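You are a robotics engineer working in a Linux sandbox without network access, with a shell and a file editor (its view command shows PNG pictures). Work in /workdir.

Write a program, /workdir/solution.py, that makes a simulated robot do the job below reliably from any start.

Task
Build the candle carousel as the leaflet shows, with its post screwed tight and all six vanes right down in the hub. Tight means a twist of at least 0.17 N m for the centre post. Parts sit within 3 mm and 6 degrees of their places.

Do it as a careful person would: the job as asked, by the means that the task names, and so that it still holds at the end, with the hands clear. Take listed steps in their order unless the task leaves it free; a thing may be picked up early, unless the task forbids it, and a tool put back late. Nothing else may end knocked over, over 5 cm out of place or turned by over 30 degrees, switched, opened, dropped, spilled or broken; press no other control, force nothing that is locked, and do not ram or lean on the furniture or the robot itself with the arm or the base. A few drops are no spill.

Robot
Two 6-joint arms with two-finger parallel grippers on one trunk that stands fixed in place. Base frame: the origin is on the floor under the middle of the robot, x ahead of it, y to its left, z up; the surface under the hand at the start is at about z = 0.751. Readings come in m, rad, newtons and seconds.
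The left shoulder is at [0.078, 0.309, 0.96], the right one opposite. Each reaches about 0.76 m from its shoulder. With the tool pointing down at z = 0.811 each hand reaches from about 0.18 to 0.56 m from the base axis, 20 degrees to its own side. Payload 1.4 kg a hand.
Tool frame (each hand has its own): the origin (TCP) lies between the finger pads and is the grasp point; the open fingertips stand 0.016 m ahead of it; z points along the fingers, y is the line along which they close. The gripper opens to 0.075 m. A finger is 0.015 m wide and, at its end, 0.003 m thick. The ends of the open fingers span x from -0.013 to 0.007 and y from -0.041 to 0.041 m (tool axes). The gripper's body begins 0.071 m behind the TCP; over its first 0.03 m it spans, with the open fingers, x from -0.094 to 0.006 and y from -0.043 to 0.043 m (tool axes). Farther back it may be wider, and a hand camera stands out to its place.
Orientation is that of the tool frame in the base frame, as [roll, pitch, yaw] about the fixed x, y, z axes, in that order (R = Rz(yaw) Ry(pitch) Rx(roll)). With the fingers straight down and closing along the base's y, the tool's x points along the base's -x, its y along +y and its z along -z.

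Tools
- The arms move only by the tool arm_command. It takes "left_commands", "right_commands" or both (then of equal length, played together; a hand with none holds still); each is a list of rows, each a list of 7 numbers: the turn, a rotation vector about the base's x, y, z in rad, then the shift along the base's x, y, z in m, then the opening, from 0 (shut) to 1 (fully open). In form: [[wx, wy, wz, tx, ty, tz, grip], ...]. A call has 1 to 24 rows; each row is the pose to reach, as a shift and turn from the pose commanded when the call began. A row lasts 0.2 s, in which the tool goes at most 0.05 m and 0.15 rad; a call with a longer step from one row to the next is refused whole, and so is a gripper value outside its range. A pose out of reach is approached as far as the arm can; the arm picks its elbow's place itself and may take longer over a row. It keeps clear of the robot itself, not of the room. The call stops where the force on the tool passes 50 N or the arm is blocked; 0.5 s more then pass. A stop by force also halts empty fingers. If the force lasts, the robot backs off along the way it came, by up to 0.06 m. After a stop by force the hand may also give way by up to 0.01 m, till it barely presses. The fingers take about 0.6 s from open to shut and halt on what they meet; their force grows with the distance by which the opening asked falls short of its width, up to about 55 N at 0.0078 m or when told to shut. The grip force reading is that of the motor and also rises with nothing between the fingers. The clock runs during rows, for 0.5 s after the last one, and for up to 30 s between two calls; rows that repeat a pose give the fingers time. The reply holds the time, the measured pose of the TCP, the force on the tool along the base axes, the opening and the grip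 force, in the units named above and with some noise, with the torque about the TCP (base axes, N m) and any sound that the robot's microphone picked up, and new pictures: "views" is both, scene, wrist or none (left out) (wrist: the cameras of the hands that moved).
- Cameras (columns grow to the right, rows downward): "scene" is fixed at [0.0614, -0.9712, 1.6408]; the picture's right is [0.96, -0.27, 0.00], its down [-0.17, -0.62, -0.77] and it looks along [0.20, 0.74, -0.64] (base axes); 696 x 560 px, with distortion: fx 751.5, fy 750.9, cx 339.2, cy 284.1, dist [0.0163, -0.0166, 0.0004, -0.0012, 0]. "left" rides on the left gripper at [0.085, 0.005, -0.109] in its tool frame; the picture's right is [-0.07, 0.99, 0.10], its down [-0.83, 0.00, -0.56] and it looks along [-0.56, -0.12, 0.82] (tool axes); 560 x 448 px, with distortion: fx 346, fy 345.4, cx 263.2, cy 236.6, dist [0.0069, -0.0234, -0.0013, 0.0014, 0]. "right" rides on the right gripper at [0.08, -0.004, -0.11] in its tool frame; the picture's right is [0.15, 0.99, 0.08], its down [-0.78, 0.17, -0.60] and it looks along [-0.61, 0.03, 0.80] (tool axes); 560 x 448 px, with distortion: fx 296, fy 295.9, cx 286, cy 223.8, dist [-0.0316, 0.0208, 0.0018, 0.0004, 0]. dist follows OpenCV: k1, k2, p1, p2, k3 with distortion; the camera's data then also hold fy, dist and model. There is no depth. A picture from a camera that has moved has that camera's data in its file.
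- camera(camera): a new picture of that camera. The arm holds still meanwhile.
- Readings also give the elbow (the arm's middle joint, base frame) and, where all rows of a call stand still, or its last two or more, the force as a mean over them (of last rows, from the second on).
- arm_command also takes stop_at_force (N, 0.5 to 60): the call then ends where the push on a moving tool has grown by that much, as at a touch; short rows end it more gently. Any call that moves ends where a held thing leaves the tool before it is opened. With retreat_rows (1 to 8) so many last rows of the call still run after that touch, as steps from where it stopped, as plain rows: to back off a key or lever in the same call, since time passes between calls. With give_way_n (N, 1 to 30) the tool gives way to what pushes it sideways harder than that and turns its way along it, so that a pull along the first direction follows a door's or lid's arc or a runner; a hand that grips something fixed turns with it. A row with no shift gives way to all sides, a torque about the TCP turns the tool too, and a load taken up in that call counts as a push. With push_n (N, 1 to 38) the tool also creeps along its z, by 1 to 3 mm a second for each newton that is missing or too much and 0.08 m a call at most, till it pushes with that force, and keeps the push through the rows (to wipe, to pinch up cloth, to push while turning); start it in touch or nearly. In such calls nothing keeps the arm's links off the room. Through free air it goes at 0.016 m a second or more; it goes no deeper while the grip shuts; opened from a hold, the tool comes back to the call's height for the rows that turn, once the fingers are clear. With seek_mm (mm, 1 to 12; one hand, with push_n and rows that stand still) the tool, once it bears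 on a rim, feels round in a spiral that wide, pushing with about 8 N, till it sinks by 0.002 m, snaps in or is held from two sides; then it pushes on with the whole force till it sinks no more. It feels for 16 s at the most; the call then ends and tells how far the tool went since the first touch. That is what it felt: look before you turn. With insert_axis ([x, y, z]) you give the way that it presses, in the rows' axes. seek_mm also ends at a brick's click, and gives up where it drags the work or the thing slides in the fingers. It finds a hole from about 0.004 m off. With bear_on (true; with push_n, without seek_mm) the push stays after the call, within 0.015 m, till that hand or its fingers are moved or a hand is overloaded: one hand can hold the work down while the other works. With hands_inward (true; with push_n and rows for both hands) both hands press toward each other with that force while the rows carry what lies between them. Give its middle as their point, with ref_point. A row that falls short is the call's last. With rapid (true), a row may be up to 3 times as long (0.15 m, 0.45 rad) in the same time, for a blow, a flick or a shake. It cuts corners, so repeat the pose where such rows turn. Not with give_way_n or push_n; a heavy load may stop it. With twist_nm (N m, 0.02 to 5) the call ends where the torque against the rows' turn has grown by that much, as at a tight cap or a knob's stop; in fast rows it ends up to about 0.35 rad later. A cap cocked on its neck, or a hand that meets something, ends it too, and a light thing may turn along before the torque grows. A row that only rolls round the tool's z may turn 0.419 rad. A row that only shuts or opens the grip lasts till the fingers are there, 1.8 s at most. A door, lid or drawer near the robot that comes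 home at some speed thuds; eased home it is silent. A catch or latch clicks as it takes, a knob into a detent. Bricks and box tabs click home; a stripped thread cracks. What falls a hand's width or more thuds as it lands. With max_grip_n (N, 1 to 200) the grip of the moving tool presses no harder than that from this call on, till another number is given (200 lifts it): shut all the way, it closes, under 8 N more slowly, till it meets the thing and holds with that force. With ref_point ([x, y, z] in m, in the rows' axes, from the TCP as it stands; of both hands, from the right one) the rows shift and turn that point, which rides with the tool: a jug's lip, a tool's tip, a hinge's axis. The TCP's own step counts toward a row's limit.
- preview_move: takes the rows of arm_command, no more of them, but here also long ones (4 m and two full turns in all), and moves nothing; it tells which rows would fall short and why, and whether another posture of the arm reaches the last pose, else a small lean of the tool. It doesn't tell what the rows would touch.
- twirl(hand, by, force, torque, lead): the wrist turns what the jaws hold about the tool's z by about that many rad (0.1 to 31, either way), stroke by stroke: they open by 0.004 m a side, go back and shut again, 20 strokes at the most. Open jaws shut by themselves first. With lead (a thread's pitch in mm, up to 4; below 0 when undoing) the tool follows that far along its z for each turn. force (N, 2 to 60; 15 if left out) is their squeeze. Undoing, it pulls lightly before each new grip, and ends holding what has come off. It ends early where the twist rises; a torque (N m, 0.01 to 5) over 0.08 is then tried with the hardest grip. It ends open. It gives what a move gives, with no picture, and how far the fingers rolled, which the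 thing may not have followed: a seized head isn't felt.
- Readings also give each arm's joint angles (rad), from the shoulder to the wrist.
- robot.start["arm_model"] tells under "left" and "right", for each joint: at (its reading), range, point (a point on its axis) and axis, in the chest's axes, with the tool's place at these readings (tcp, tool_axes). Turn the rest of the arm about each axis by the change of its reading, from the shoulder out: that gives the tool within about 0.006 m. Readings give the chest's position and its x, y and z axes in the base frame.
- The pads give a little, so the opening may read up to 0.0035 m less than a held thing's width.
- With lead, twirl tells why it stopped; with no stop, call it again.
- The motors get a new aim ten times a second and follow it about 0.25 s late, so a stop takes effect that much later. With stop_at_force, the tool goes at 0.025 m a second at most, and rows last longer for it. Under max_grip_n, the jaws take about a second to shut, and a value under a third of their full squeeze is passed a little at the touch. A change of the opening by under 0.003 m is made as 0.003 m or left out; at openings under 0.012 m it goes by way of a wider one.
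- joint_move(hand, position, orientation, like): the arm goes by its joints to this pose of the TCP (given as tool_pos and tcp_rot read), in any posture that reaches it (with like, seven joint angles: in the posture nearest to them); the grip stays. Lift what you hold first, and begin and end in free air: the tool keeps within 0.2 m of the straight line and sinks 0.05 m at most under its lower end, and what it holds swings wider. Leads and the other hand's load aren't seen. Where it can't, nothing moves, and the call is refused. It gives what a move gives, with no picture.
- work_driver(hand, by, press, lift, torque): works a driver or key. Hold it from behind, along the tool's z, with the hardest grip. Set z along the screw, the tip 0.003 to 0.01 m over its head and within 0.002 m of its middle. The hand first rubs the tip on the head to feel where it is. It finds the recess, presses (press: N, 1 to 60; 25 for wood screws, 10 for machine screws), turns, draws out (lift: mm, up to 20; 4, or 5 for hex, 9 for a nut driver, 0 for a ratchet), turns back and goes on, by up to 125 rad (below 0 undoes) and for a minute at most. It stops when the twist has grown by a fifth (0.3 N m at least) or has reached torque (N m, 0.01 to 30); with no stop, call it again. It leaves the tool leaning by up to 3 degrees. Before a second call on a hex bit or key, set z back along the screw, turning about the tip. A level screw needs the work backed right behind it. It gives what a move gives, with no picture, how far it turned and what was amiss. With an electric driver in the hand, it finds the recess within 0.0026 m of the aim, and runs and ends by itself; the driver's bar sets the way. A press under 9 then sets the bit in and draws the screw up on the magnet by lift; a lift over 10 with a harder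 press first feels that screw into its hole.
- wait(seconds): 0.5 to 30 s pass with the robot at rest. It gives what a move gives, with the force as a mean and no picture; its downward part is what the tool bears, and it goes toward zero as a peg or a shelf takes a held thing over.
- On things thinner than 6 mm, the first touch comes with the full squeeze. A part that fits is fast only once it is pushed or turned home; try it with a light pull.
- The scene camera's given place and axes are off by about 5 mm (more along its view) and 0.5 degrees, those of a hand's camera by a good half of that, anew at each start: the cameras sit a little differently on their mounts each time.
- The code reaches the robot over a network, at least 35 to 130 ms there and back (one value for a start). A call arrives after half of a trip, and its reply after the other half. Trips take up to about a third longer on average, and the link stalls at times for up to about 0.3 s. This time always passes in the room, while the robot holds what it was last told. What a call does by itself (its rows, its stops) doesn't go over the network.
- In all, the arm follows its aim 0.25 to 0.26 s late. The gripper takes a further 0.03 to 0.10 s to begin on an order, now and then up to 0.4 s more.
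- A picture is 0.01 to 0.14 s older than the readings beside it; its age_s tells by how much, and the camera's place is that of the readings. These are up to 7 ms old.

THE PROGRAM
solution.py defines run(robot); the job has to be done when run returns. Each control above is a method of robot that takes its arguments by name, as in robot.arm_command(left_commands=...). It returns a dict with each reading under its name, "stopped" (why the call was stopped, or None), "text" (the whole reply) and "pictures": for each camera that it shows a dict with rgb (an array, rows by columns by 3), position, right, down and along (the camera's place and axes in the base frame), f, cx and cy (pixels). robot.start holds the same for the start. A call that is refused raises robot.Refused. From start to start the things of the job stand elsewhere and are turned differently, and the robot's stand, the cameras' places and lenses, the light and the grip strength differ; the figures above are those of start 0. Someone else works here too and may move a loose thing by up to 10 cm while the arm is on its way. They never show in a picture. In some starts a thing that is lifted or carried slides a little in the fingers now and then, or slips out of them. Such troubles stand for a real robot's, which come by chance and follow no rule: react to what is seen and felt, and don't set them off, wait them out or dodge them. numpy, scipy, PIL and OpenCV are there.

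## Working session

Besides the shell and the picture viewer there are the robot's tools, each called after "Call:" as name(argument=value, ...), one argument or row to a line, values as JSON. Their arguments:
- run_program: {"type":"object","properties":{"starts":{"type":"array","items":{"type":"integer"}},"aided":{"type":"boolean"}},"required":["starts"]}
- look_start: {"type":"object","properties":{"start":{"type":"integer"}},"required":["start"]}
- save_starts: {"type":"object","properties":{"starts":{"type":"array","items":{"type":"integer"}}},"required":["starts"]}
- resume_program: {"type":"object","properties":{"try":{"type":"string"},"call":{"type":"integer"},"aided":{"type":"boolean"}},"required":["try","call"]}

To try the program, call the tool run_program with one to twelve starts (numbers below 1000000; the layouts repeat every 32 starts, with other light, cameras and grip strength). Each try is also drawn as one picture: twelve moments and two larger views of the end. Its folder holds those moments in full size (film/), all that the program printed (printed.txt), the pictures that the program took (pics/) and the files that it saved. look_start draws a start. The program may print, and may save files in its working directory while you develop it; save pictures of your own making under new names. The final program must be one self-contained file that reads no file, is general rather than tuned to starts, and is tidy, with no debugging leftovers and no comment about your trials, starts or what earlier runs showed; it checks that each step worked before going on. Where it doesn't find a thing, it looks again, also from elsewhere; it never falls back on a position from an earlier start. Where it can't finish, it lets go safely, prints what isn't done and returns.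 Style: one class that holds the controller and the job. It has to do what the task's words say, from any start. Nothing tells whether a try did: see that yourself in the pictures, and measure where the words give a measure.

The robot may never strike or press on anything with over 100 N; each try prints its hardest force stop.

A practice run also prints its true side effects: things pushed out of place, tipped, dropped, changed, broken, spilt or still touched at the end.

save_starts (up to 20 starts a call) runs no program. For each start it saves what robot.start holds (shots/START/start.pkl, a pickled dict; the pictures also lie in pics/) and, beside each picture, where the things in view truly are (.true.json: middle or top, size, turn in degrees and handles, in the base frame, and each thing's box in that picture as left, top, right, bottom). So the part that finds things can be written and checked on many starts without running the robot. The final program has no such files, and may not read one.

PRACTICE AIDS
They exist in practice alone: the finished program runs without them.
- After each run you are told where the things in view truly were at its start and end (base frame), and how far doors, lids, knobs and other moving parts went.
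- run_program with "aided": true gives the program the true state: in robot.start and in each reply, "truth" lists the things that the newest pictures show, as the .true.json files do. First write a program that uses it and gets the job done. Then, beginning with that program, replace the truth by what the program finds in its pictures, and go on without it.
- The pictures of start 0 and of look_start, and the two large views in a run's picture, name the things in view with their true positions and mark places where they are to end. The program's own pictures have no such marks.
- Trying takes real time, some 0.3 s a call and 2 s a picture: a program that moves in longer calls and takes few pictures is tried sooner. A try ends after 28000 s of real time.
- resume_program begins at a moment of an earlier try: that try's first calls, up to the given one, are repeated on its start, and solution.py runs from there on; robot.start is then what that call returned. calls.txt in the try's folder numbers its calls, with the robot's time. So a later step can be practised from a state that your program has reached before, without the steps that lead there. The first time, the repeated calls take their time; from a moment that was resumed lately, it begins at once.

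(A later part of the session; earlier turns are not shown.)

```bash
cd /workdir && cat src/m_class.py
```

```text
# ---------------------------------------------------------------- the controller and the job

TABLE_GUESS = 0.751
TIGHT = 0.25
ATTEMPTS = 6
LEVERS = np.array([0.45, 0.45, 0.35, 0.25, 0.2, 0.12])
STIFFNESS = np.array([80, 80, 80, 10, 10, 10])
# Where a hand looks from: the arm's outward swing, its reach, the tool's lean and its turn.
TOUR = ((22, 0.31, 5, 0), (-18, 0.29, 0, 75), (-28, 0.32, 8, 0), (-25, 0.43, 16, 0),
        (-12, 0.45, 15, 80), (3, 0.41, 13, 0), (15, 0.45, 15, -70), (15, 0.29, 0, -80))
FIXTURES = ("leaflet", "post board", "vane board")
PERIODS = {"base": 90 * DEG, "hub": 60 * DEG}
DITHER = 0.012 * np.array([1, 1, -1, 1, 1, 1])

# The leaflet's steps. Seats are in the host's frame; a part's foot enters so far above its seat. The tool's
# lean against the part's axis is given as least, best and most; squeeze and pushes are in newtons.
FITS = {"post": Record(seats=shift([WASHER_TOP * Z]), foot=0, entry=STUD_TOP - WASHER_TOP, leans=(15, 27, 70),
                       squeeze=40, pushes=()),
        "candle": Record(seats=shift(CUPS + BASE_TOP * Z), foot=0, entry=CUP_TOP - BASE_TOP, leans=(37, 48, 70),
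                         squeeze=22, pushes=(3, 8, 15, 22, 30)),
        "hub": Record(seats=shift([147.6 * Z]), foot=0, entry=18.4, leans=(10, 27, 70),
                      squeeze=30, pushes=(2, 5, 10)),
        "vane": Record(seats=pose(np.arange(6)[:, None] * 60 * DEG * Z) @ shift([SLOT_R, 0, HUB_TOP + STEM_HALF]),
                       foot=-TAB_DEPTH, entry=TAB_DEPTH - STEM_HALF, leans=(-8, 22, 32),
                       squeeze=200, pushes=(8, 15, 22, 28, 33, 38))}


class Setback(Exception):
    """A step didn't work out."""


class Carousel:
    """Drives the two arms and builds the carousel."""

    def __init__(self, robot):
        self.robot = robot
        self.reply = robot.start
        self.left, self.right = self.arms = [self.make_arm(side) for side in ("left", "right")]
        self.set_scale(1.06 * MM)
        self.table, self.bench = TABLE_GUESS, None
        self.area = (PLACES[..., 0] > 0.25) & (abs(PLACES[..., 1]) < 0.4)
        self.fences = [block((0.2, -1, 0), (1, 1, self.table + 0.18)), block((0.62, -1, 0), (1, 1, self.table + 0.28))]
        self.base, self.hub = self.make_thing("base", shift(self.table * Z)), None
        self.things = []
        self.fitted = {kind: [] for kind in FITS}  # the seats that hold their parts
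        self.started = None  # a part that stands in its seat but isn't home
        self.letdowns = []  # tool poses of grasps that failed
        self.chance = np.random.default_rng(0)

    def make_arm(self, side):
        start = self.robot.start
        axis, hinge = np.array(start["arm_model"][side]["point"][:2])
        arm = Record(side=side, shoulder=np.r_[axis[:2], hinge[2]] + start["chest position"], offsets=np.zeros(6),
                     sag=0.0, droop=np.zeros(6), opening=OPEN, load=None, aiming=None,
                     white=np.ones(3, np.float32))
        arm.command, arm.meant = self.read_pose(arm), self.read_joints(arm)
        arm.told_mount = arm.mount = inv(arm.command) @ camera_pose(start["pictures"][side])
        return arm

    def set_scale(self, scale):
        self.scale, self.shapes, self.blocks = scale, part_shapes(scale), part_blocks(scale)
        self.grasps = {kind: part_grasps(kind, self.blocks[kind], scale) for kind in SITES}

    def make_thing(self, kind, T):
        return Record(kind=kind, shape=self.shapes[kind], blocks=self.blocks[kind], T=T)

    def spot(self, thing, point):
        """Where a point of a part, in its nominal millimetres, lies."""
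        return apply(thing.T, np.asarray(point) * self.scale)

    def other(self, arm):
        return self.right if arm is self.left else self.left

    # ------------------------------------------------------------ readings

    def read_pose(self, arm):
        turn = Rotation.from_euler("xyz", self.reply[arm.side + "_tcp_rot"]).as_rotvec()
        return pose(turn, self.reply[arm.side + "_tool_pos"])

    def width(self, arm):
        return max(self.reply[arm.side + "_width"], 0.0)

    @staticmethod
    def joint_errors(arm, q):
        """True less read joint angles: fixed offsets, and a sag that grows with each joint's lever."""
        _, elbow, knuckle, wrist = forward(arm.shoulder, q)
        elbow, knuckle, wrist = (norm((p - arm.shoulder)[..., :2], axis=-1) for p in (elbow, knuckle, wrist))
        levers = np.stack([0 * wrist, wrist, wrist - elbow, wrist - knuckle, 0 * wrist, 0 * wrist], -1)
        return arm.offsets + arm.sag * levers

    def reached(self, arm, q):
        """Where the tool truly is at these joint readings."""
        return forward(arm.shoulder, q + self.joint_errors(arm, q))[0]

    def joints(self, arm, T):
        """The joint readings that put the tool truly at T, and their slack."""
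        q = inverse(arm.shoulder, T)[0]
        reached = norm(forward(arm.shoulder, q)[0][..., :3, 3] - T[..., :3, 3], axis=-1) < 1e-4
        q = q - self.joint_errors(arm, q - arm.offsets)
        slack = np.minimum(np.minimum(q - JOINT_LOW, JOINT_HIGH - q).min(-1), (q[..., 2] - 0.5) / 2)
        return q, np.where(reached, slack, -1.0)

    def read_joints(self, arm):
        return inverse(arm.shoulder, self.read_pose(arm))[0]

    def tool(self, arm):
        return self.reached(arm, self.read_joints(arm))

    def aim(self, arm):
        """Where the tool is meant to be."""
        return self.reached(arm, arm.meant)

    # ------------------------------------------------------------ moving

    def send(self, arm, rows, **options):
        """Sends rows to one arm. If it ends short of them, it is told to stay where it is."""
        self.reply = self.robot.arm_command(**{arm.side + "_commands": rows}, **options)
        if arm.load:
            arm.load.T = self.tool(arm) @ arm.hold
        if self.reply["stopped"] or "short by" in self.reply["text"]:
            why, arm.command, arm.meant = self.reply["stopped"], self.read_pose(arm), self.read_joints(arm)
            place, turn, like = (self.reply[f"{arm.side}_{key}"] for key in ("tool_pos", "tcp_rot", "joint angles"))
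            self.reply = self.robot.joint_move(hand=arm.side, position=place, orientation=turn, like=like)
            raise Setback(why or f"the {arm.side} arm fell short")

    def play(self, arm, rows, opening=None, extra=0.0, **options):
        """Leads the joints through these angles; extra is added to the command alone, to shake or to push."""
        arm.opening = arm.opening if opening is None else opening
        sent = rows - arm.droop + extra
        lead_in = self.spaced(arm, [inverse(arm.shoulder, arm.command)[0], sent[0]], 1.1)[:-1]
        poses = forward(arm.shoulder, np.vstack([lead_in, sent]).clip(JOINT_LOW - 0.02, JOINT_HIGH + 0.02))[0]
        while len(poses):
            turns = twist(poses @ inv(arm.command))[:, :3]
            count = min(24, np.argmax(np.r_[norm(turns, axis=1) > 2.8, True]))
            commands = np.c_[turns, poses[:, :3, 3] - arm.command[:3, 3], np.full(len(poses), arm.opening / OPEN)]
            self.send(arm, commands[:count].tolist(), **options)
            arm.command, poses = poses[count - 1], poses[count:]
        arm.meant = rows[-1]

    def follow(self, arm, poses, shake=0.0, press=0.0, **options):
        """Leads the tool through true poses, pressing its load down by so many newtons.

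        Shake dithers the joints, so that their friction doesn't hold them.
        """
        q, slack = self.joints(arm, np.asarray(poses))
        if slack.min() < -0.02:
            raise Setback(f"the {arm.side} arm can't reach where it has to go")
        levers = np.asarray(poses)[:, :3, :3] @ (arm.hold[:3, 3] if arm.load else 0 * Z)
        give = np.array([jacobian(arm.shoulder, row) @ np.r_[np.cross(lever, -Z), -Z] / STIFFNESS
                         for row, lever in zip(q + self.joint_errors(arm, q), levers)])
        extra = ((-1.0) ** np.arange(len(q)) * shake)[:, None] * DITHER + np.reshape(press, (-1, 1)) * give
        self.play(arm, q, extra=extra, **options)

    def glide(self, arm, goal, pace=0.012, rest=0, **options):
        """Goes straight to the goal, by pace metres a row, and stays there for rest rows."""
        start = self.aim(arm)
        way = max(norm(goal[:3, 3] - start[:3, 3]) / pace, norm(twist(goal @ inv(start))[:3]) / min(0.12, 10 * pace))
        count = int(way) + 1
        self.follow(arm, between(start, goal, np.arange(1, count + rest + 1).clip(0, count) / count), **options)

    def settle(self, arm, goal, within=0.5 * MM, rows=20, shake=1.0):
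        """Comes to rest exactly at a goal close by, under a dither that dies away; learns the load's droop."""
        parts = np.arange(1, rows + 3)
        for _ in range(4):
            self.follow(arm, between(self.aim(arm), goal, (parts / 4).clip(0, 1)),
                        shake * (1 - (parts - 1) / rows).clip(0, 1))
            arm.droop = (arm.droop + 0.85 * (self.read_joints(arm) - arm.meant)).clip(-0.02, 0.02)
            if norm(self.tool(arm)[:3, 3] - goal[:3, 3]) < within:
                break

    def grip(self, arm, opening, force=None):
        """Moves the fingers alone and tells how far apart they end."""
        arm.opening, options = opening, {"max_grip_n": force} if force else {}
        self.send(arm, [[0] * 6 + [opening / OPEN]] * (7 if force else 4), **options)
        return self.width(arm)

    def arm_balls(self, arm, q, opening=None, loaded=True):
        """The arm, with what it holds, as balls at true joint angles: their places and radii."""
        T, elbow, knuckle, wrist = forward(arm.shoulder, q)
        balls = hand_balls(max(arm.opening, self.width(arm)) if opening is None else opening, arm.mount)
        if arm.load and loaded:
            dots = apply(arm.hold, block_dots(arm.load.blocks))
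            balls = np.vstack([balls, np.c_[dots, np.zeros(len(dots))]])
        hand = balls[:, :3] @ np.swapaxes(T[:, :3, :3], 1, 2) + T[:, None, :3, 3]
        across = np.c_[-np.sin(q[:, 0]), np.cos(q[:, 0]), 0 * q[:, 0]]
        motor = wrist + 0.055 * unit(np.cross(wrist - knuckle, across))
        links = np.stack([motor, (wrist + knuckle) / 2, *np.linspace(knuckle, elbow, 6)], 1)
        return np.concatenate([hand, links], 1), np.r_[balls[:, 3], [0.04] * 8]

    def obstacles(self, arm, skip=()):
        other = self.other(arm)
        blocks = [block((-1, -2, 0), (2, 2, self.table)), column(0.06, 0, 2, (-0.04, 0)),
                  block((-0.1, -0.48, 0), (0.155, 0.48, arm.shoulder[2] - 0.085)),
                  column(0.06, 0, arm.shoulder[2] + 0.1, arm.shoulder), *self.fences]
        for thing in self.things:
            if not any(thing is t for t in (arm.load, *skip)):
                blocks += placed(thing.blocks, thing.T)
        wide = self.width(other) / 2
        blocks += placed([block((-.03, -wide - .009, -.02), (.006, wide + .009, .016)),
                          block((-.095, -wide - .028, -.092), (.008, wide + .028, -.02)),
                          block((-.08, -.045, -.2), (0, .045, -.06)), block((0, -.025, -.145), (.115, .025, -.098))],
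                         self.aim(other))
        places, radii = self.arm_balls(other, inverse(other.shoulder, self.aim(other))[0][None], loaded=False)
        return blocks + [column(r, p[2] - r, p[2] + r, p) for p, r in zip(places[0, -8:], radii[-8:] + 0.01)]

    def clearance(self, arm, poses, opening=None, skip=(), loaded=True, blocks=None):
        """How far the arm stays from everything at each of these tool poses (up to 0.04 m)."""
        if len(poses) == 0:
            return np.zeros(0)
        places, radii = self.arm_balls(arm, inverse(arm.shoulder, poses)[0], opening, loaded)
        blocks = self.obstacles(arm, skip) if blocks is None else blocks
        return np.minimum(*[(distance(blocks, places[:, group], far) - radii[group]).min(1)
                            for group, far in ((radii <= 0, 0.04), (radii > 0, 0.08))])

    def travel(self, arm, goal, opening=None):
        """Goes to the goal by a way that keeps well clear of everything."""
        rows = self.spaced(arm, self.route(arm, goal, max(arm.opening, self.width(arm), opening or 0)))
        self.play(arm, np.vstack([rows, rows[-1]]), opening)

    def route(self, arm, goal, opening):
        """Corners of a clear way, as joint angles: two trees of ways grow from its ends till they meet."""
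        ends, blocks = np.array([self.aim(arm), goal]), self.obstacles(arm)
        rooms = self.clearance(arm, ends, opening, blocks=blocks)

        def advance(a, b):
            q = np.linspace(a, b, int(norm((b - a) * LEVERS) / 0.01) + 2)
            poses = self.reached(arm, q)
            gone = norm(poses[:, None, :3, 3] - ends[:, :3, 3], axis=2)
            wanted = np.minimum(0.024, (rooms - 0.003 + 0.15 * gone).min(1))
            tight = self.clearance(arm, poses, opening, blocks=blocks) < wanted
            return q[max(np.argmax(tight) - 2, 0)] if tight.any() else b

        def grow(tree, target):
            way = min(tree, key=lambda way: norm((way[-1] - target) * LEVERS))
            tree.append(way + [advance(way[-1], target)])
            return tree[-1][-1]

        roots = self.joints(arm, ends)[0]
        trees, chance = [[[q]] for q in roots], self.chance
        hints = [roots[0], roots[1]] + [self.raised(arm, T, up * unit(Z - back * T[:3, 2]))
                                        for up in (0.05, 0.11, 0.18) for back in (0, 1, 9) for T in ends]
        for k in range(500):
            tree = trees[k % 2]
            middle = chance.dirichlet([1, 0.4]) @ [tree[chance.integers(len(tree))][-1], self.parked(arm)]
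            target = hints[k] if k < len(hints) else middle + chance.normal(0, 0.06, 6) / LEVERS
            tip = grow(tree, target.clip(JOINT_LOW, JOINT_HIGH))
            if grow(trees[1 - k % 2], tip) is tip:
                break
        else:
            raise Setback(f"no clear way for the {arm.side} arm")
        rest, way = trees[0][-1][1:] + trees[1][-1][-2::-1], [roots[0]]
        while rest:
            k = next((k for k in range(len(rest) - 1, 0, -1) if advance(way[-1], rest[k]) is rest[k]), 0)
            way, rest = way + [rest[k]], rest[k + 1:]
        return way

    def raised(self, arm, T, by):
        """Joint angles for T shifted this far, drawn toward the shoulder as far as the reach demands."""
        inward = unit((arm.shoulder - T[:3, 3]) * [1, 1, 0])
        back, lean = grid(np.arange(0, 0.21, 0.02), np.arange(0, 0.7, 0.15)).T
        poses = pose(lean[:, None] * np.cross(Z, inward)) @ T
        poses[:, :3, 3] = T[:3, 3] + by + back[:, None] * inward
        q, slack = self.joints(arm, poses)
        return q[np.argmin(back + 0.2 * lean + 9 * (slack < 0.02))].clip(JOINT_LOW + 0.02, JOINT_HIGH - 0.02)

    @staticmethod
    def spaced(arm, route, pace=1.0):
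        """Rows along a route of joint angles, each no longer than the robot takes."""
        dense = np.vstack([np.linspace(a, b, 12) for a, b in zip(route, route[1:])])
        T = forward(arm.shoulder, dense)[0]
        steps = twist(inv(T[:-1]) @ T[1:])
        gone = np.r_[0, np.cumsum(np.maximum(norm(steps[:, :3], axis=1) / 0.13, norm(steps[:, 3:], axis=1) / 0.035))]
        at = np.linspace(0, gone[-1], int(gone[-1] / pace) + 2)[1:]
        return np.stack([np.interp(at, gone, column_) for column_ in dense.T], 1)

    @staticmethod
    def parked(arm):
        return np.array([np.sign(arm.shoulder[1]) * 0.45, -0.1, 1.75, 1.2, 0, 0])

    def park(self, arm):
        if norm(arm.meant - self.parked(arm)) > 0.01:
            self.travel(arm, self.reached(arm, self.parked(arm)))

    # ------------------------------------------------------------ looking

    def look(self, arm):
        """A new picture from the hand's camera, with its true pose and the grippers that may hide things."""
        view = make_view(self.robot.camera(camera=arm.side)["pictures"][arm.side], arm.white)
        view.arm, view.told, view.opening = arm, view.T @ inv(arm.told_mount), self.width(arm)
        other = self.other(arm)
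        view.hands = [Record(shape=gripper_shape(view.opening)),
                      Record(shape=gripper_shape(self.width(other)), T=self.tool(other))]
        self.place_view(view)
        if arm.load:
            arm.load.T = view.tool @ arm.hold
        return view

    def place_view(self, view):
        view.tool = view.hands[0].T = self.reached(view.arm, inverse(view.arm.shoulder, view.told)[0])
        view.T = view.tool @ view.arm.mount

    def viewpoints(self, arm, target, ranges, leans=range(-15, 50, 15), gaze=20):
        """Reachable tool poses from which the camera sees the target, gaze degrees off the fingers' line."""
        yaw, ahead, aside, far = grid(np.arange(-105, 106, 15) * DEG, np.array(leans) * DEG,
                                      np.arange(-45, 46, 15) * DEG, ranges).T
        poses = hand_turn(heading(target - arm.shoulder), ahead) @ pose(aside[:, None] * X) @ pose(yaw[:, None] * Z)
        seen_at = arm.mount[:3, 3] + far[:, None] * [-np.sin(gaze * DEG), 0, np.cos(gaze * DEG)]
        poses = shift(target) @ poses @ shift(-seen_at)
        return poses[self.joints(arm, poses)[1] > 0.06]

    def choose(self, arm, poses, costs, room=0.02, **options):
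        """The cheapest of the poses that leaves this much room."""
        for batch in np.array_split(poses[np.argsort(costs)], len(poses) // 60 + 1):
            clear = batch[self.clearance(arm, batch, **options) > room]
            if len(clear):
                return clear[0]
        raise Setback(f"no room for the {arm.side} arm")

    def watch(self, arm, target, height=25, far=0.19, skip=()):
        """Takes this arm's camera to where it sees the target freely, from the side of the other camera."""
        other = self.other(arm)
        poses = np.vstack([self.viewpoints(arm, target, far + np.array([0, 0.04, 0.09, 0.15]), range(0, 100, 12), gaze)
                           for gaze in (10, 22)])
        toward = (poses @ arm.mount)[:, :3, 3] - target
        crossing = angle(toward, (self.aim(other) @ other.mount)[:3, 3] - target)
        costs = (abs(angle(toward, Z) - (90 - height) * DEG) + 2 * (1 - np.sin(crossing)) + 4 * norm(toward, axis=1)
                 + angle(-toward, (poses @ arm.mount)[:, :3, 2])
                 + 0.5 * norm((self.joints(arm, poses)[0] - arm.meant) * LEVERS, axis=1))
        lines = target + unit(toward)[:, None] * np.arange(0.02, 0.2, 0.008)[:, None]
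        blocks = self.obstacles(arm, (other.load, *skip))[1:]
        costs += 100 * (0.008 - distance(blocks, lines, 0.008).min(1))
        self.travel(arm, self.choose(arm, poses, costs, 0.028, opening=OPEN), OPEN)

    def find_fingers(self, arm, views):
        """Corrects the camera's place on the hand, and its white balance, by the look of the open fingers."""
        places, greys = [], []
        for view in views:
            fingers = Record(shape=view.hands[0].shape, T=view.tool, doubt=doubt(0.06, 0.06, 3))
            fit([Record(**{**vars(view), "hands": []})], [fingers])
            places.append(twist(inv(fingers.T) @ view.tool))
            inside = cv2.erode(silhouette(view, [fingers], "dark"), np.ones((9, 9), np.uint8))
            greys.append(np.median(view.rgb[inside > 0], axis=0))
        arm.seen_mount = arm.mount = pose(*np.median(places, axis=0).reshape(2, 3)) @ arm.mount
        grey = np.mean(greys, axis=0)
        arm.white = (grey / grey.mean()).astype(np.float32)
        for view in views:
            view.maps = colour_maps(view.rgb, arm.white)
            self.place_view(view)
```

```bash
cd /workdir && cat src/n_survey.py
```

```text
    # ------------------------------------------------------------ getting to know the table

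    def tour(self, arm, stray=0.0):
        """Pictures of this arm's half of the table from high above it; with stray, from new places."""
        views, outward = [], np.sign(arm.shoulder[1])
        for stop in TOUR:
            offsets = self.chance.uniform(-1, 1, (200, 5)) * np.linspace(0, 2, 200)[:, None]
            swing, reach, lean, turn, height = (np.r_[stop, 0.25] + offsets * [10, 0.04, 10, 30, 0.04]).T
            poses = (pose(outward * swing[:, None] * DEG * Z, np.r_[arm.shoulder[:2], self.table])
                     @ shift(np.c_[reach, 0 * reach, height]) @ hand_turn(0, lean * DEG)
                     @ pose(outward * turn[:, None] * DEG * Z))
            costs = abs(norm(offsets, axis=1) - stray) + 9 * (self.joints(arm, poses)[1] < 0)
            self.travel(arm, self.choose(arm, poses, costs, 0.025, opening=OPEN), OPEN)
            views.append(self.look(arm))
        return views

    def circle(self, arm, target, count, ranges):
        """Pictures of the target from postures as different as can be."""
        poses = self.viewpoints(arm, target, ranges, gaze=18)
        poses, views = poses[self.clearance(arm, poses, OPEN) > 0.025], []
        if len(poses) >= count:
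            q = self.joints(arm, poses)[0] * [3, 1.5, 1, 1.5, 2, 0.7]
            chosen = [int(np.argmin(norm(q - q.mean(0), axis=1)))]
            while len(chosen) < count:
                chosen.append(int(np.argmax(norm(q[:, None] - q[chosen], axis=2).min(1))))
            for k in sorted(chosen, key=lambda k: q[k, 5]):
                self.travel(arm, poses[k], OPEN)
                views.append(self.look(arm))
        self.park(arm)
        return views

    def sight_base(self, view):
        """The base's pose in the camera's frame, however wrong the camera's own pose may be."""
        base = self.make_thing("base", self.base.T)
        base.doubt = doubt(6, 6, 30)
        slide_onto(view, base, "blue", 120)
        self.refine([view], base, ROUGH[:1] + ROUGH)
        return Record(view=view, seen=inv(view.T) @ base.T, spread=base.spread, match=base.match)

    def calibrate(self, views):
        """Finds the joints' errors, the parts' size and the base's pose that explain all these views of the base."""
        sights = [sight for sight in map(self.sight_base, views) if sight.match > 0.45]
        if min(sum(sight.view.arm is arm for sight in sights) for arm in self.arms) < 4:
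            raise Setback("the base can't be seen well enough")
        kept, start = [dict(vars(arm)) for arm in self.arms], sights[0].view.T @ sights[0].seen
        spreads = np.r_[np.array([1, 1, 1.5, 2.5, 2, 3]) * DEG, 0.015, [0.25 * DEG] * 3, [0.7 * MM] * 3]

        def misses(x):
            for arm, values in zip(self.arms, x[5:].reshape(2, -1) * spreads):
                arm.offsets, arm.sag = values[:6], 0.015 + values[6]
                arm.mount = pose(values[7:10], values[10:]) @ arm.seen_mount
            self.base.T = pose((heading(start[:3, 0]) + x[0]) * Z, start[:3, 3] + x[1:4])
            result = [x[5:]]
            for sight in sights:
                self.place_view(sight.view)
                miss = twist(inv(sight.view.T @ shift(x[4] * sight.seen[:3, 3]) @ sight.seen) @ self.base.T)
                miss[2] = wrap(miss[2], np.pi / 2)
                miss = np.linalg.solve(np.linalg.cholesky(2 * sight.spread + np.diag(doubt(.2, .2, .7) ** 2)), miss)
                result.append(miss / (1 + miss @ miss / 20) ** 0.35)
            return np.concatenate(result)

        x = least_squares(misses, np.zeros(5 + 2 * len(spreads)), x_scale="jac").x
        self.log = np.sqrt(np.mean(misses(x) ** 2)), len(sights), len(views)  # dev
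        if np.sqrt(np.mean(misses(x) ** 2)) > 1.5:
            for arm, values in zip(self.arms, kept):
                vars(arm).update(values)
            raise Setback("the views of the base don't agree")
        self.set_scale(self.scale * (1 + x[4]))
        self.base.shape, self.base.blocks, self.table = self.shapes["base"], self.blocks["base"], self.base.T[2, 3]
        for view in views:
            self.place_view(view)

    def around(self, *things):
        """The other things that may hide these."""
        return [other for other in self.things if other not in things and gap(other, things[0]) < 0.25
                and not other.kind == things[0].kind == "base"]

    def refine(self, views, thing, passes=CLOSE):
        """Fits the thing to the views, cups and slots turned onto their places first; tells whether it is there."""
        others = self.around(thing)
        if thing.kind in PERIODS:
            plain = Record(T=thing.T, doubt=thing.doubt, shape=Record(pieces=thing.shape.pieces[:1], marks=[]))
            fit(views, [plain], others, passes[:-2])
            thing.T = plain.T
            bare = len(thing.shape.pieces) == len(self.shapes[thing.kind].pieces)
            spin_onto(views[:1], thing, PERIODS[thing.kind] if bare else 2 * np.pi)
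        views = fit(views, [thing], others, passes)
        return thing.match > 0.55 and min(filled(view, thing, others) for view in views) > 0.75

    @staticmethod
    def best_views(thing, views, weights):
        dots = apply(thing.T, np.vstack([piece.corners for piece in thing.shape.pieces]))
        shown = [(sample(weight, project(view, dots[None])) > 0).mean() ** 2 / norm(view.T[:3, 3] - dots[0])
                 for view, weight in zip(views, weights)]
        return [views[k] for k in np.argsort(shown)[:-4:-1] if shown[k] >= 0.3 * max(shown)]

    def verify(self, kind, guesses, views, weights, spreads):
        """Fits each guessed pose to the views that show it best, and adds the thing if one of them holds."""
        views, held = self.best_views(self.make_thing(kind, guesses[0]), views, weights), []
        for T in guesses:
            thing = self.make_thing(kind, T)
            thing.doubt = spreads
            thing.log = (0, [], views, T)  # dev
            if self.refine(views, thing) or kind in FIXTURES:
                held += [thing] * all(gap(thing, other) > 0.012 for other in self.things if other.kind == kind)
        held = sorted(held, key=lambda thing: thing.support)[-1:]
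        self.things += held
        return held

    def find(self, kind, count, views, hidden=()):
        """Adds up to count things of this kind that the views show: first those in racks, then those elsewhere."""
        found, weights = [], [usable(view) for view in views]
        for board in self.things:
            for place in RACKS.get((board.kind, kind), ()):
                found += self.verify(kind, [board.T @ shift(place * self.scale)], views, weights, doubt(1.5, 3, 5, 2))
        if len(found) >= count:
            return
        weights = [usable(view, [*hidden, *found]) for view in views]
        lies = [pose(pitch * DEG * Y) @ pose(roll * DEG * X) for roll, pitch in LIES.get(kind, [(0, 0)])]
        spreads = doubt(8, 8, 6, 4) if kind in LIES else doubt(0.1, 3, 10, 1)
        headings = heading(-self.bench[:3, 1]) + np.array([-1, 1]) * (20 if kind == "leaflet" else 180) * DEG
        poses = likely_poses(views, weights, self.shapes[kind], lies, headings, self.area, self.table,
                             0.018 * (kind in LIES))
        racked = len(found)
        for _ in range(2 * (count - racked) + 3):
            if racked + sum(thing.match > 0.85 for thing in found[racked:]) == count or len(poses) == 0:
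                break
            centres = (poses @ shift(self.shapes[kind].pieces[0].centre))[:, :3, 3]
            near = norm(centres - centres[0], axis=1) < 0.03
            guesses, rest = [], poses[near]
            while len(rest) and len(guesses) < len(lies):
                guesses.append(rest[0])
                rest = rest[(angle(rest[:, 2, :3], rest[0, 2, :3]) > 0.2)
                            | (angle(rest[:, :3, 0], rest[0, :3, 0]) > 0.6) & (kind == "vane")]
            for thing in self.verify(kind, guesses, views, weights, spreads):
                found.append(thing)
                near |= distance(placed(thing.blocks, thing.T), centres) < 0.02
            poses = poses[~near]
        for thing in sorted(found[racked:], key=lambda thing: -thing.support)[count - racked:]:
            self.things.remove(thing)

    def find_parts(self, kind, count, views):
        """Finds loose parts, leaving out of the pictures what might be taken for them."""
        plain = {"vane": ["slate"], "post": ["slate", "pale"]}.get(kind, ["slate", "pale", "brown"])
        hidden = [Record(T=thing.T, shape=Record(pieces=[p for p in thing.shape.pieces if p.stuff not in plain]))
                  for thing in self.things]
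        self.find(kind, count, views, hidden)

    def find_table(self, views):
        """Finds the table's front edge, the leaflet and the two boards."""
        green = evidence(views, [usable(view) for view in views], "green", [self.table])[..., 0] > 0.4
        centre = (self.base.T if self.bench is None else self.bench)[1, 3]
        columns = np.flatnonzero(abs(PLACES[0, :, 1] - centre) < 0.3)
        edge = PLACES[ndimage.binary_opening(green, np.ones((5, 5))).argmax(0)[columns], columns]
        slope, start = theilslopes(edge[:, 0], edge[:, 1], method="joint")[:2]
        if self.bench is None:
            self.bench = pose(-np.arctan(slope) * Z, [start + slope * centre, centre, self.table])
        deep, wide, _ = np.moveaxis(apply(inv(self.bench), PLACES), 2, 0)
        self.area = (deep > 0.008) & (deep < 0.65) & (abs(wide) < 0.6)
        for kind in FIXTURES:
            self.find(kind, 1, views, self.things)

    def find_base(self, views):
        """Puts the base, with what stands on it, where the views show a wide patch of blue."""
        blue = evidence(views, [usable(view) for view in views], "blue", [self.table + BASE_TOP * self.scale])[..., 0]
        score = np.where(self.area, ndimage.gaussian_filter(blue.clip(0, 1), 0.045 / CELL), 0)
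        if score.max() < 0.15:
            raise Setback("the base isn't in sight")
        move = shift(PLACES.reshape(-1, 3)[score.argmax()] + self.table * Z - self.base.T[:3, 3])
        for thing in self.stand():
            thing.T = move @ thing.T

    def stand(self):
        """The carousel as far as it is built."""
        return [thing for thing in (self.base, self.hub, self.started) if thing]

    def find_stand(self, views):
        """Finds the base anew, and then the hub on it."""
        weights = [usable(view) for view in views]
        self.find_base(views)
        for host, spreads in ((self.base, doubt(0.5, 10, 15, 3)), (self.hub, doubt(3, 10, 4, 2))):
            if host:
                before, host.doubt = host.T, spreads
                self.refine(self.best_views(host, views, weights), host, ROUGH[:1] + ROUGH)
                for thing in self.stand()[self.stand().index(host) + 1:]:
                    thing.T = host.T @ inv(before) @ thing.T

    def fence_in(self):
        """Bars the low air all round the work, where other things may stand unseen."""
        rims = [apply(inv(self.bench) @ thing.T, block_dots(thing.blocks, 0.1))[:, None] + ring(0.04, 0, count=4)
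                if thing.kind in BOARDS else apply(inv(self.bench), middle(thing)) + ring(0.115, 0, count=4)
                for thing in self.things if thing.kind != "leaflet"]
        deep, wide, _ = np.vstack([rim.reshape(-1, 3) for rim in rims]).T
        left, right = wide.max(), wide.min()
        self.fences = placed([block((0, left, 0), (1, 1, 0.135)), block((0, -1, 0), (1, right, 0.135)),
                              block((deep[wide > -0.1].max(), 0, 0), (1, 1, 0.135)),
                              block((deep[wide < 0.1].max(), -1, 0), (1, 0, 0.135)),
                              block((-1, max(left, 0.6), 0), (1, 1, 0.22))], self.bench)

    def make_map(self, views):
        """Finds everything anew in these views."""
        fixtures = [thing for thing in self.things if thing.kind in FIXTURES]
        self.find_stand(views)
        self.things = self.stand()
        self.find_table(views)
        self.things += [thing for thing in fixtures if all(thing.kind != found.kind for found in self.things)]
        for kind in ("post", "hub", "candle", "vane"):
            if self.lacking(kind):
                self.find_parts(kind, self.lacking(kind), views)
        if sum(thing.kind in FIXTURES for thing in self.things) < len(FIXTURES):
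            raise Setback("the leaflet or a board isn't in sight")
        self.fence_in()

    def survey(self, stray=0.0):
        """Looks over the table, and closely at where a grasp last failed. With a part in hand, only at the stand."""
        free, views = [arm for arm in self.arms if not arm.load], []
        for arm in free:
            views += self.tour(arm, stray)
            for T in self.letdowns[-1:]:
                views += self.circle(arm, T[:3, 3], 3, [0.2, 0.25])
            self.park(arm)
        if len(free) == 2:
            self.make_map(views)
        else:
            self.find_stand(views)

    def get_bearings(self):
        """A first look at the table, and a first calibration, from high above everything."""
        views, sights = [], []
        self.park(self.left)
        for arm in (self.right, self.left):
            tour = self.tour(arm)
            self.find_fingers(arm, tour)
            views += tour
            self.find_base(tour)
            sights += self.circle(arm, self.base.T[:3, 3], 5, [0.32, 0.36, 0.41, 0.46])
        self.calibrate(sights)
        for view in views:
            self.place_view(view)
        self.make_map(views + sights)

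    def tune_arms(self):
        """Calibrates the arms in the postures in which they will work."""
        self.calibrate([view for arm in self.arms
                        for view in self.circle(arm, self.base.T[:3, 3], 7, [0.2, 0.24, 0.28, 0.33])])
        self.survey(0.8)
```

```bash
cd /workdir && cat src/o_hands.py
```

```text
    # ------------------------------------------------------------ taking hold and letting go

    def rate(self, arm, stops, opening, skip=(), least=0.007):
        """Cost of passing through the stops (each one tool pose per way): the tighter reach and room, the higher."""
        slack = self.joints(arm, np.array(stops))[1].min(0)
        costs, within, blocks = np.full(len(slack), np.inf), slack > 0.03, self.obstacles(arm, skip)
        room = np.min([self.clearance(arm, T[within], opening, loaded=False, blocks=blocks) for T in stops], axis=0)
        costs[within] = np.where(room > least, 0.05 / slack[within] + 0.012 / room.clip(least, 0.025), np.inf)
        return costs

    def best_grasp(self, offers, moves=()):
        """The cheapest grasp on offer (arm, thing, grasps) by which the thing can make these moves; None if none can."""
        best = Record(cost=np.inf)
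        for arm, thing, grasps in offers:
            poses = thing.T @ grasps.T
            costs = grasps.costs + self.rate(arm, [poses, poses @ shift(-HOVER * Z)], grasps.opening)
            for T in self.letdowns:
                costs += 3 * np.exp(-apart(T, poses, 30, 30) ** 2)
            fair = costs < best.cost
            if len(moves) and fair.any():
                costs[fair] += self.rate(arm, [move @ poses[fair] for move in moves], grasps.width, [thing]) / 2
            k = costs.argmin()
            if costs[k] < best.cost:
                best = Record(cost=costs[k], arm=arm, thing=thing, T=grasps.T[k], width=grasps.width,
                              opening=grasps.opening, final=grasps.costs[k] < RELAY)
        return best if best.cost < np.inf else None

    def locate(self, arm, thing):
        """Sees exactly where the thing is, as this arm reckons."""
        view, start, tries = self.look(arm), thing.T, []
        thing.doubt = doubt(0.7, 6, 8, 4) if thing is self.base else doubt(4, 6, 8, 5)
        for reach in (0, 30):
            thing.T = start
            slide_onto(view, thing, thing.shape.pieces[0].stuff, reach)
            if self.refine([view], thing, ROUGH):
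                tries.append((thing.support, thing.T))
        thing.T = max(tries, key=lambda t: t[0], default=(0, start))[1]
        self.log = view, start  # dev
        if not tries:
            raise Setback(f"the {thing.kind} isn't where it was seen")

    def reach_for(self, offers, moves=()):
        """Puts open fingers round the best of the offers, looking on the way; returns the grasp."""
        for _ in range(2):
            grasp = self.best_grasp(offers, moves)
            if not grasp:
                raise Setback(f"no hand can take hold of the {offers[0][1].kind}")
            arm, thing = grasp.arm, grasp.thing
            arm.aiming = thing.T @ grasp.T
            self.travel(arm, arm.aiming @ shift(-HOVER * Z), grasp.opening)
            self.locate(arm, thing)
            if apart(arm.aiming, thing.T @ grasp.T, 5, 10) < 1:
                break
            offers = [offer for offer in offers if offer[0] is arm and offer[1] is thing]
        self.glide(arm, thing.T @ grasp.T @ shift(-0.02 * Z), 0.005, 1, shake=0.6)
        self.locate(arm, thing)
        self.glide(arm, thing.T @ grasp.T @ shift(-0.003 * Z), 0.003, shake=0.6)
        self.settle(arm, thing.T @ grasp.T, 0.8 * MM, 12, 0.7)
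        if norm((self.tool(arm) - self.aim(arm))[:3, 3]) > 3 * MM:
            raise Setback(f"the fingers don't get round the {thing.kind}")
        return grasp

    def holds(self, arm):
        return max(arm.grasp.width - 4 * MM, 0.4 * MM) < self.width(arm) < arm.grasp.width + 2 * MM

    def take(self, grasp, squeeze):
        """Closes the fingers on the thing."""
        arm = grasp.arm
        arm.grasp = grasp
        self.grip(arm, 0, squeeze)
        if not self.holds(arm):
            self.grip(arm, grasp.opening)
            raise Setback(f"the fingers missed the {grasp.thing.kind}")
        arm.load, arm.hold = grasp.thing, inv(self.tool(arm)) @ grasp.thing.T

    def let_go(self, arm, play=0.009):
        """Opens the fingers a little and draws the hand back."""
        if arm.opening == 0:
            self.grip(arm, min(self.width(arm) + play + 1.5 * MM, OPEN))
        arm.load = arm.aiming = None
        poses = self.aim(arm) @ shift(np.linspace(0, -0.035, 13)[:, None] * Z)
        count = np.argmax(np.r_[self.joints(arm, poses)[1] < -0.015, True])
        if count:
            self.follow(arm, poses[:count], 0.4)
        arm.droop = np.zeros(6)

    def see_hold(self, arm):
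        """Sees that the load sits between the fingers as it was taken, or else how it has slid."""
        view, part = self.look(arm), arm.load
        self.log = view, part.T  # dev
        for spreads, passes, enough in ((doubt(0.5, 0.5, 0.5), FINE, 0.7), (doubt(10, 5, 4), ROUGH[:1] + ROUGH, 0)):
            part.T, part.doubt = view.tool @ arm.hold, spreads
            if self.holds(arm) and self.refine([view], part, passes) and part.match > enough:
                arm.hold = inv(view.tool) @ part.T
                return
        raise Setback(f"the {part.kind} isn't in the fingers as it was taken")

    def offers(self, arms, parts):
        """All grasps of loose parts; those by which the arm can also fit the part cost least."""
        result, kind = [], parts[0].kind
        (first, *rest), (least, best, most) = self.grasps[kind], FITS[kind].leans
        for arm in arms:
            toward = heading(self.base.T[:3, 3] - arm.shoulder)
            seat = self.seats(kind)[0] if kind == "vane" else shift(self.seats(kind)[0, 2, 3] * Z)
            seats = pose((toward - first.yaw * DEG)[:, None] * Z, self.base.T[:3, 3]) @ seat
            seats[:, 2, 3] += self.host(kind).T[2, 3] - self.base.T[2, 3]
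            slack = self.joints(arm, shift([[0 * Z], [0.035 * Z]]) @ seats @ first.T)[1].min(0)
            fits = (first.lean >= least) & (first.lean <= most) & (slack > 0.08) & np.isfinite(first.costs)
            costs = np.where(fits, abs(first.lean - best) / 40 + 0.1 / slack.clip(0.08), first.costs)
            families = [Record(**{**vars(first), "costs": costs})] + rest
            result += [(arm, part, grasps) for grasps in families for part in parts]
        return result

    def pick(self, kind):
        """Picks up the loose part of this kind that is easiest to get; returns the arm."""
        parts = [thing for thing in self.things if thing.kind == kind and thing not in self.stand()]
        if not parts:
            raise Setback(f"no loose {kind} is in sight")
        free = [part for part in parts if not self.covered(part)]
        grasp = self.reach_for(self.offers(self.arms, free or parts), [shift(LIFT * Z)])
        arm, start = grasp.arm, self.aim(grasp.arm)
        self.take(grasp, min(FITS[kind].squeeze, 40))
        grasp.thing.rest = grasp.thing.T
        for height in (LIFT / 2, LIFT):
            self.glide(arm, shift(height * Z) @ start, 0.0016, shake=0.5)
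            if self.aim(arm)[2, 3] - self.tool(arm)[2, 3] > 0.008:
                self.glide(arm, start, 0.002, shake=0.5)
                self.grip(arm, grasp.opening)
                raise Setback(f"the {kind} sticks")
        self.see_hold(arm)
        arm.aiming = None
        return arm

    def covered(self, part):
        """Whether another loose part lies over this one."""
        blocks = [b for other in self.around(part) if other.kind in SITES for b in placed(other.blocks, other.T)]
        dots = apply(part.T, block_dots(part.blocks, 0.006))
        return distance(blocks, dots + np.arange(0.006, LIFT, 0.002)[:, None, None] * Z, 0.001).min() < 0

    def hand_over(self, giver):
        """Holds the load out over the table, where the other hand takes it by a better grasp; returns that arm."""
        taker, part, meant = self.other(giver), giver.load, giver.meant
        offers, place = self.offers([taker], [part]), self.base.T[:3, 3] * [1, 0, 1] + 0.32 * Z
        yaw, lean, roll = grid([-25, 0, 25], [30, 55, 80], np.arange(-90, 91, 30)).T * DEG
        poses = shift(place) @ hand_turn(heading(place - giver.shoulder) + yaw, lean) @ pose(roll[:, None] * Z)
        poses = poses[self.joints(giver, poses)[1] > 0.08]
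        poses, costs = poses[self.clearance(giver, poses) > 0.025], []
        for T in poses:
            giver.meant, part.T = self.joints(giver, T)[0], T @ giver.hold
            costs.append(getattr(self.best_grasp(offers), "cost", np.inf))
        giver.meant, part.T = meant, self.tool(giver) @ giver.hold
        if not np.isfinite(costs).any():
            raise Setback(f"the {part.kind} can't be handed over")
        self.travel(giver, poses[np.argmin(costs)])
        self.settle(giver, self.aim(giver), 2 * MM, 10)
        self.see_hold(giver)
        self.take(self.reach_for(offers), min(FITS[part.kind].squeeze, 40))
        self.let_go(giver, 0.018)
        self.park(giver)
        self.see_hold(taker)
        taker.aiming = None
        return taker

    def put_down(self, arm):
        """Sets the load down on a free spot of the table, the way up that it was found."""
        part = arm.load
        places = PLACES[::8, ::8][self.area[::8, ::8]]
        places = places[(apply(inv(self.bench), places)[:, 0] > 0.08) & (norm(places - arm.shoulder * [1, 1, 0], axis=1) < 0.6)]
        lie = shift(-part.rest[:3, 3]) @ part.rest
        lie[2, 3] = self.table - apply(lie, block_dots(part.blocks))[:, 2].min()
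        poses = (pose(np.arange(12)[:, None, None] * 30 * DEG * Z, places) @ lie @ inv(arm.hold)).reshape(-1, 4, 4)
        slack = self.joints(arm, poses)[1]
        above = self.choose(arm, shift(0.02 * Z) @ poses[slack > 0.08], -slack[slack > 0.08], 0.019)
        self.travel(arm, above)
        self.glide(arm, shift(-0.021 * Z) @ above, 0.001, 2, shake=0.4)
        self.let_go(arm, 0.018)
```

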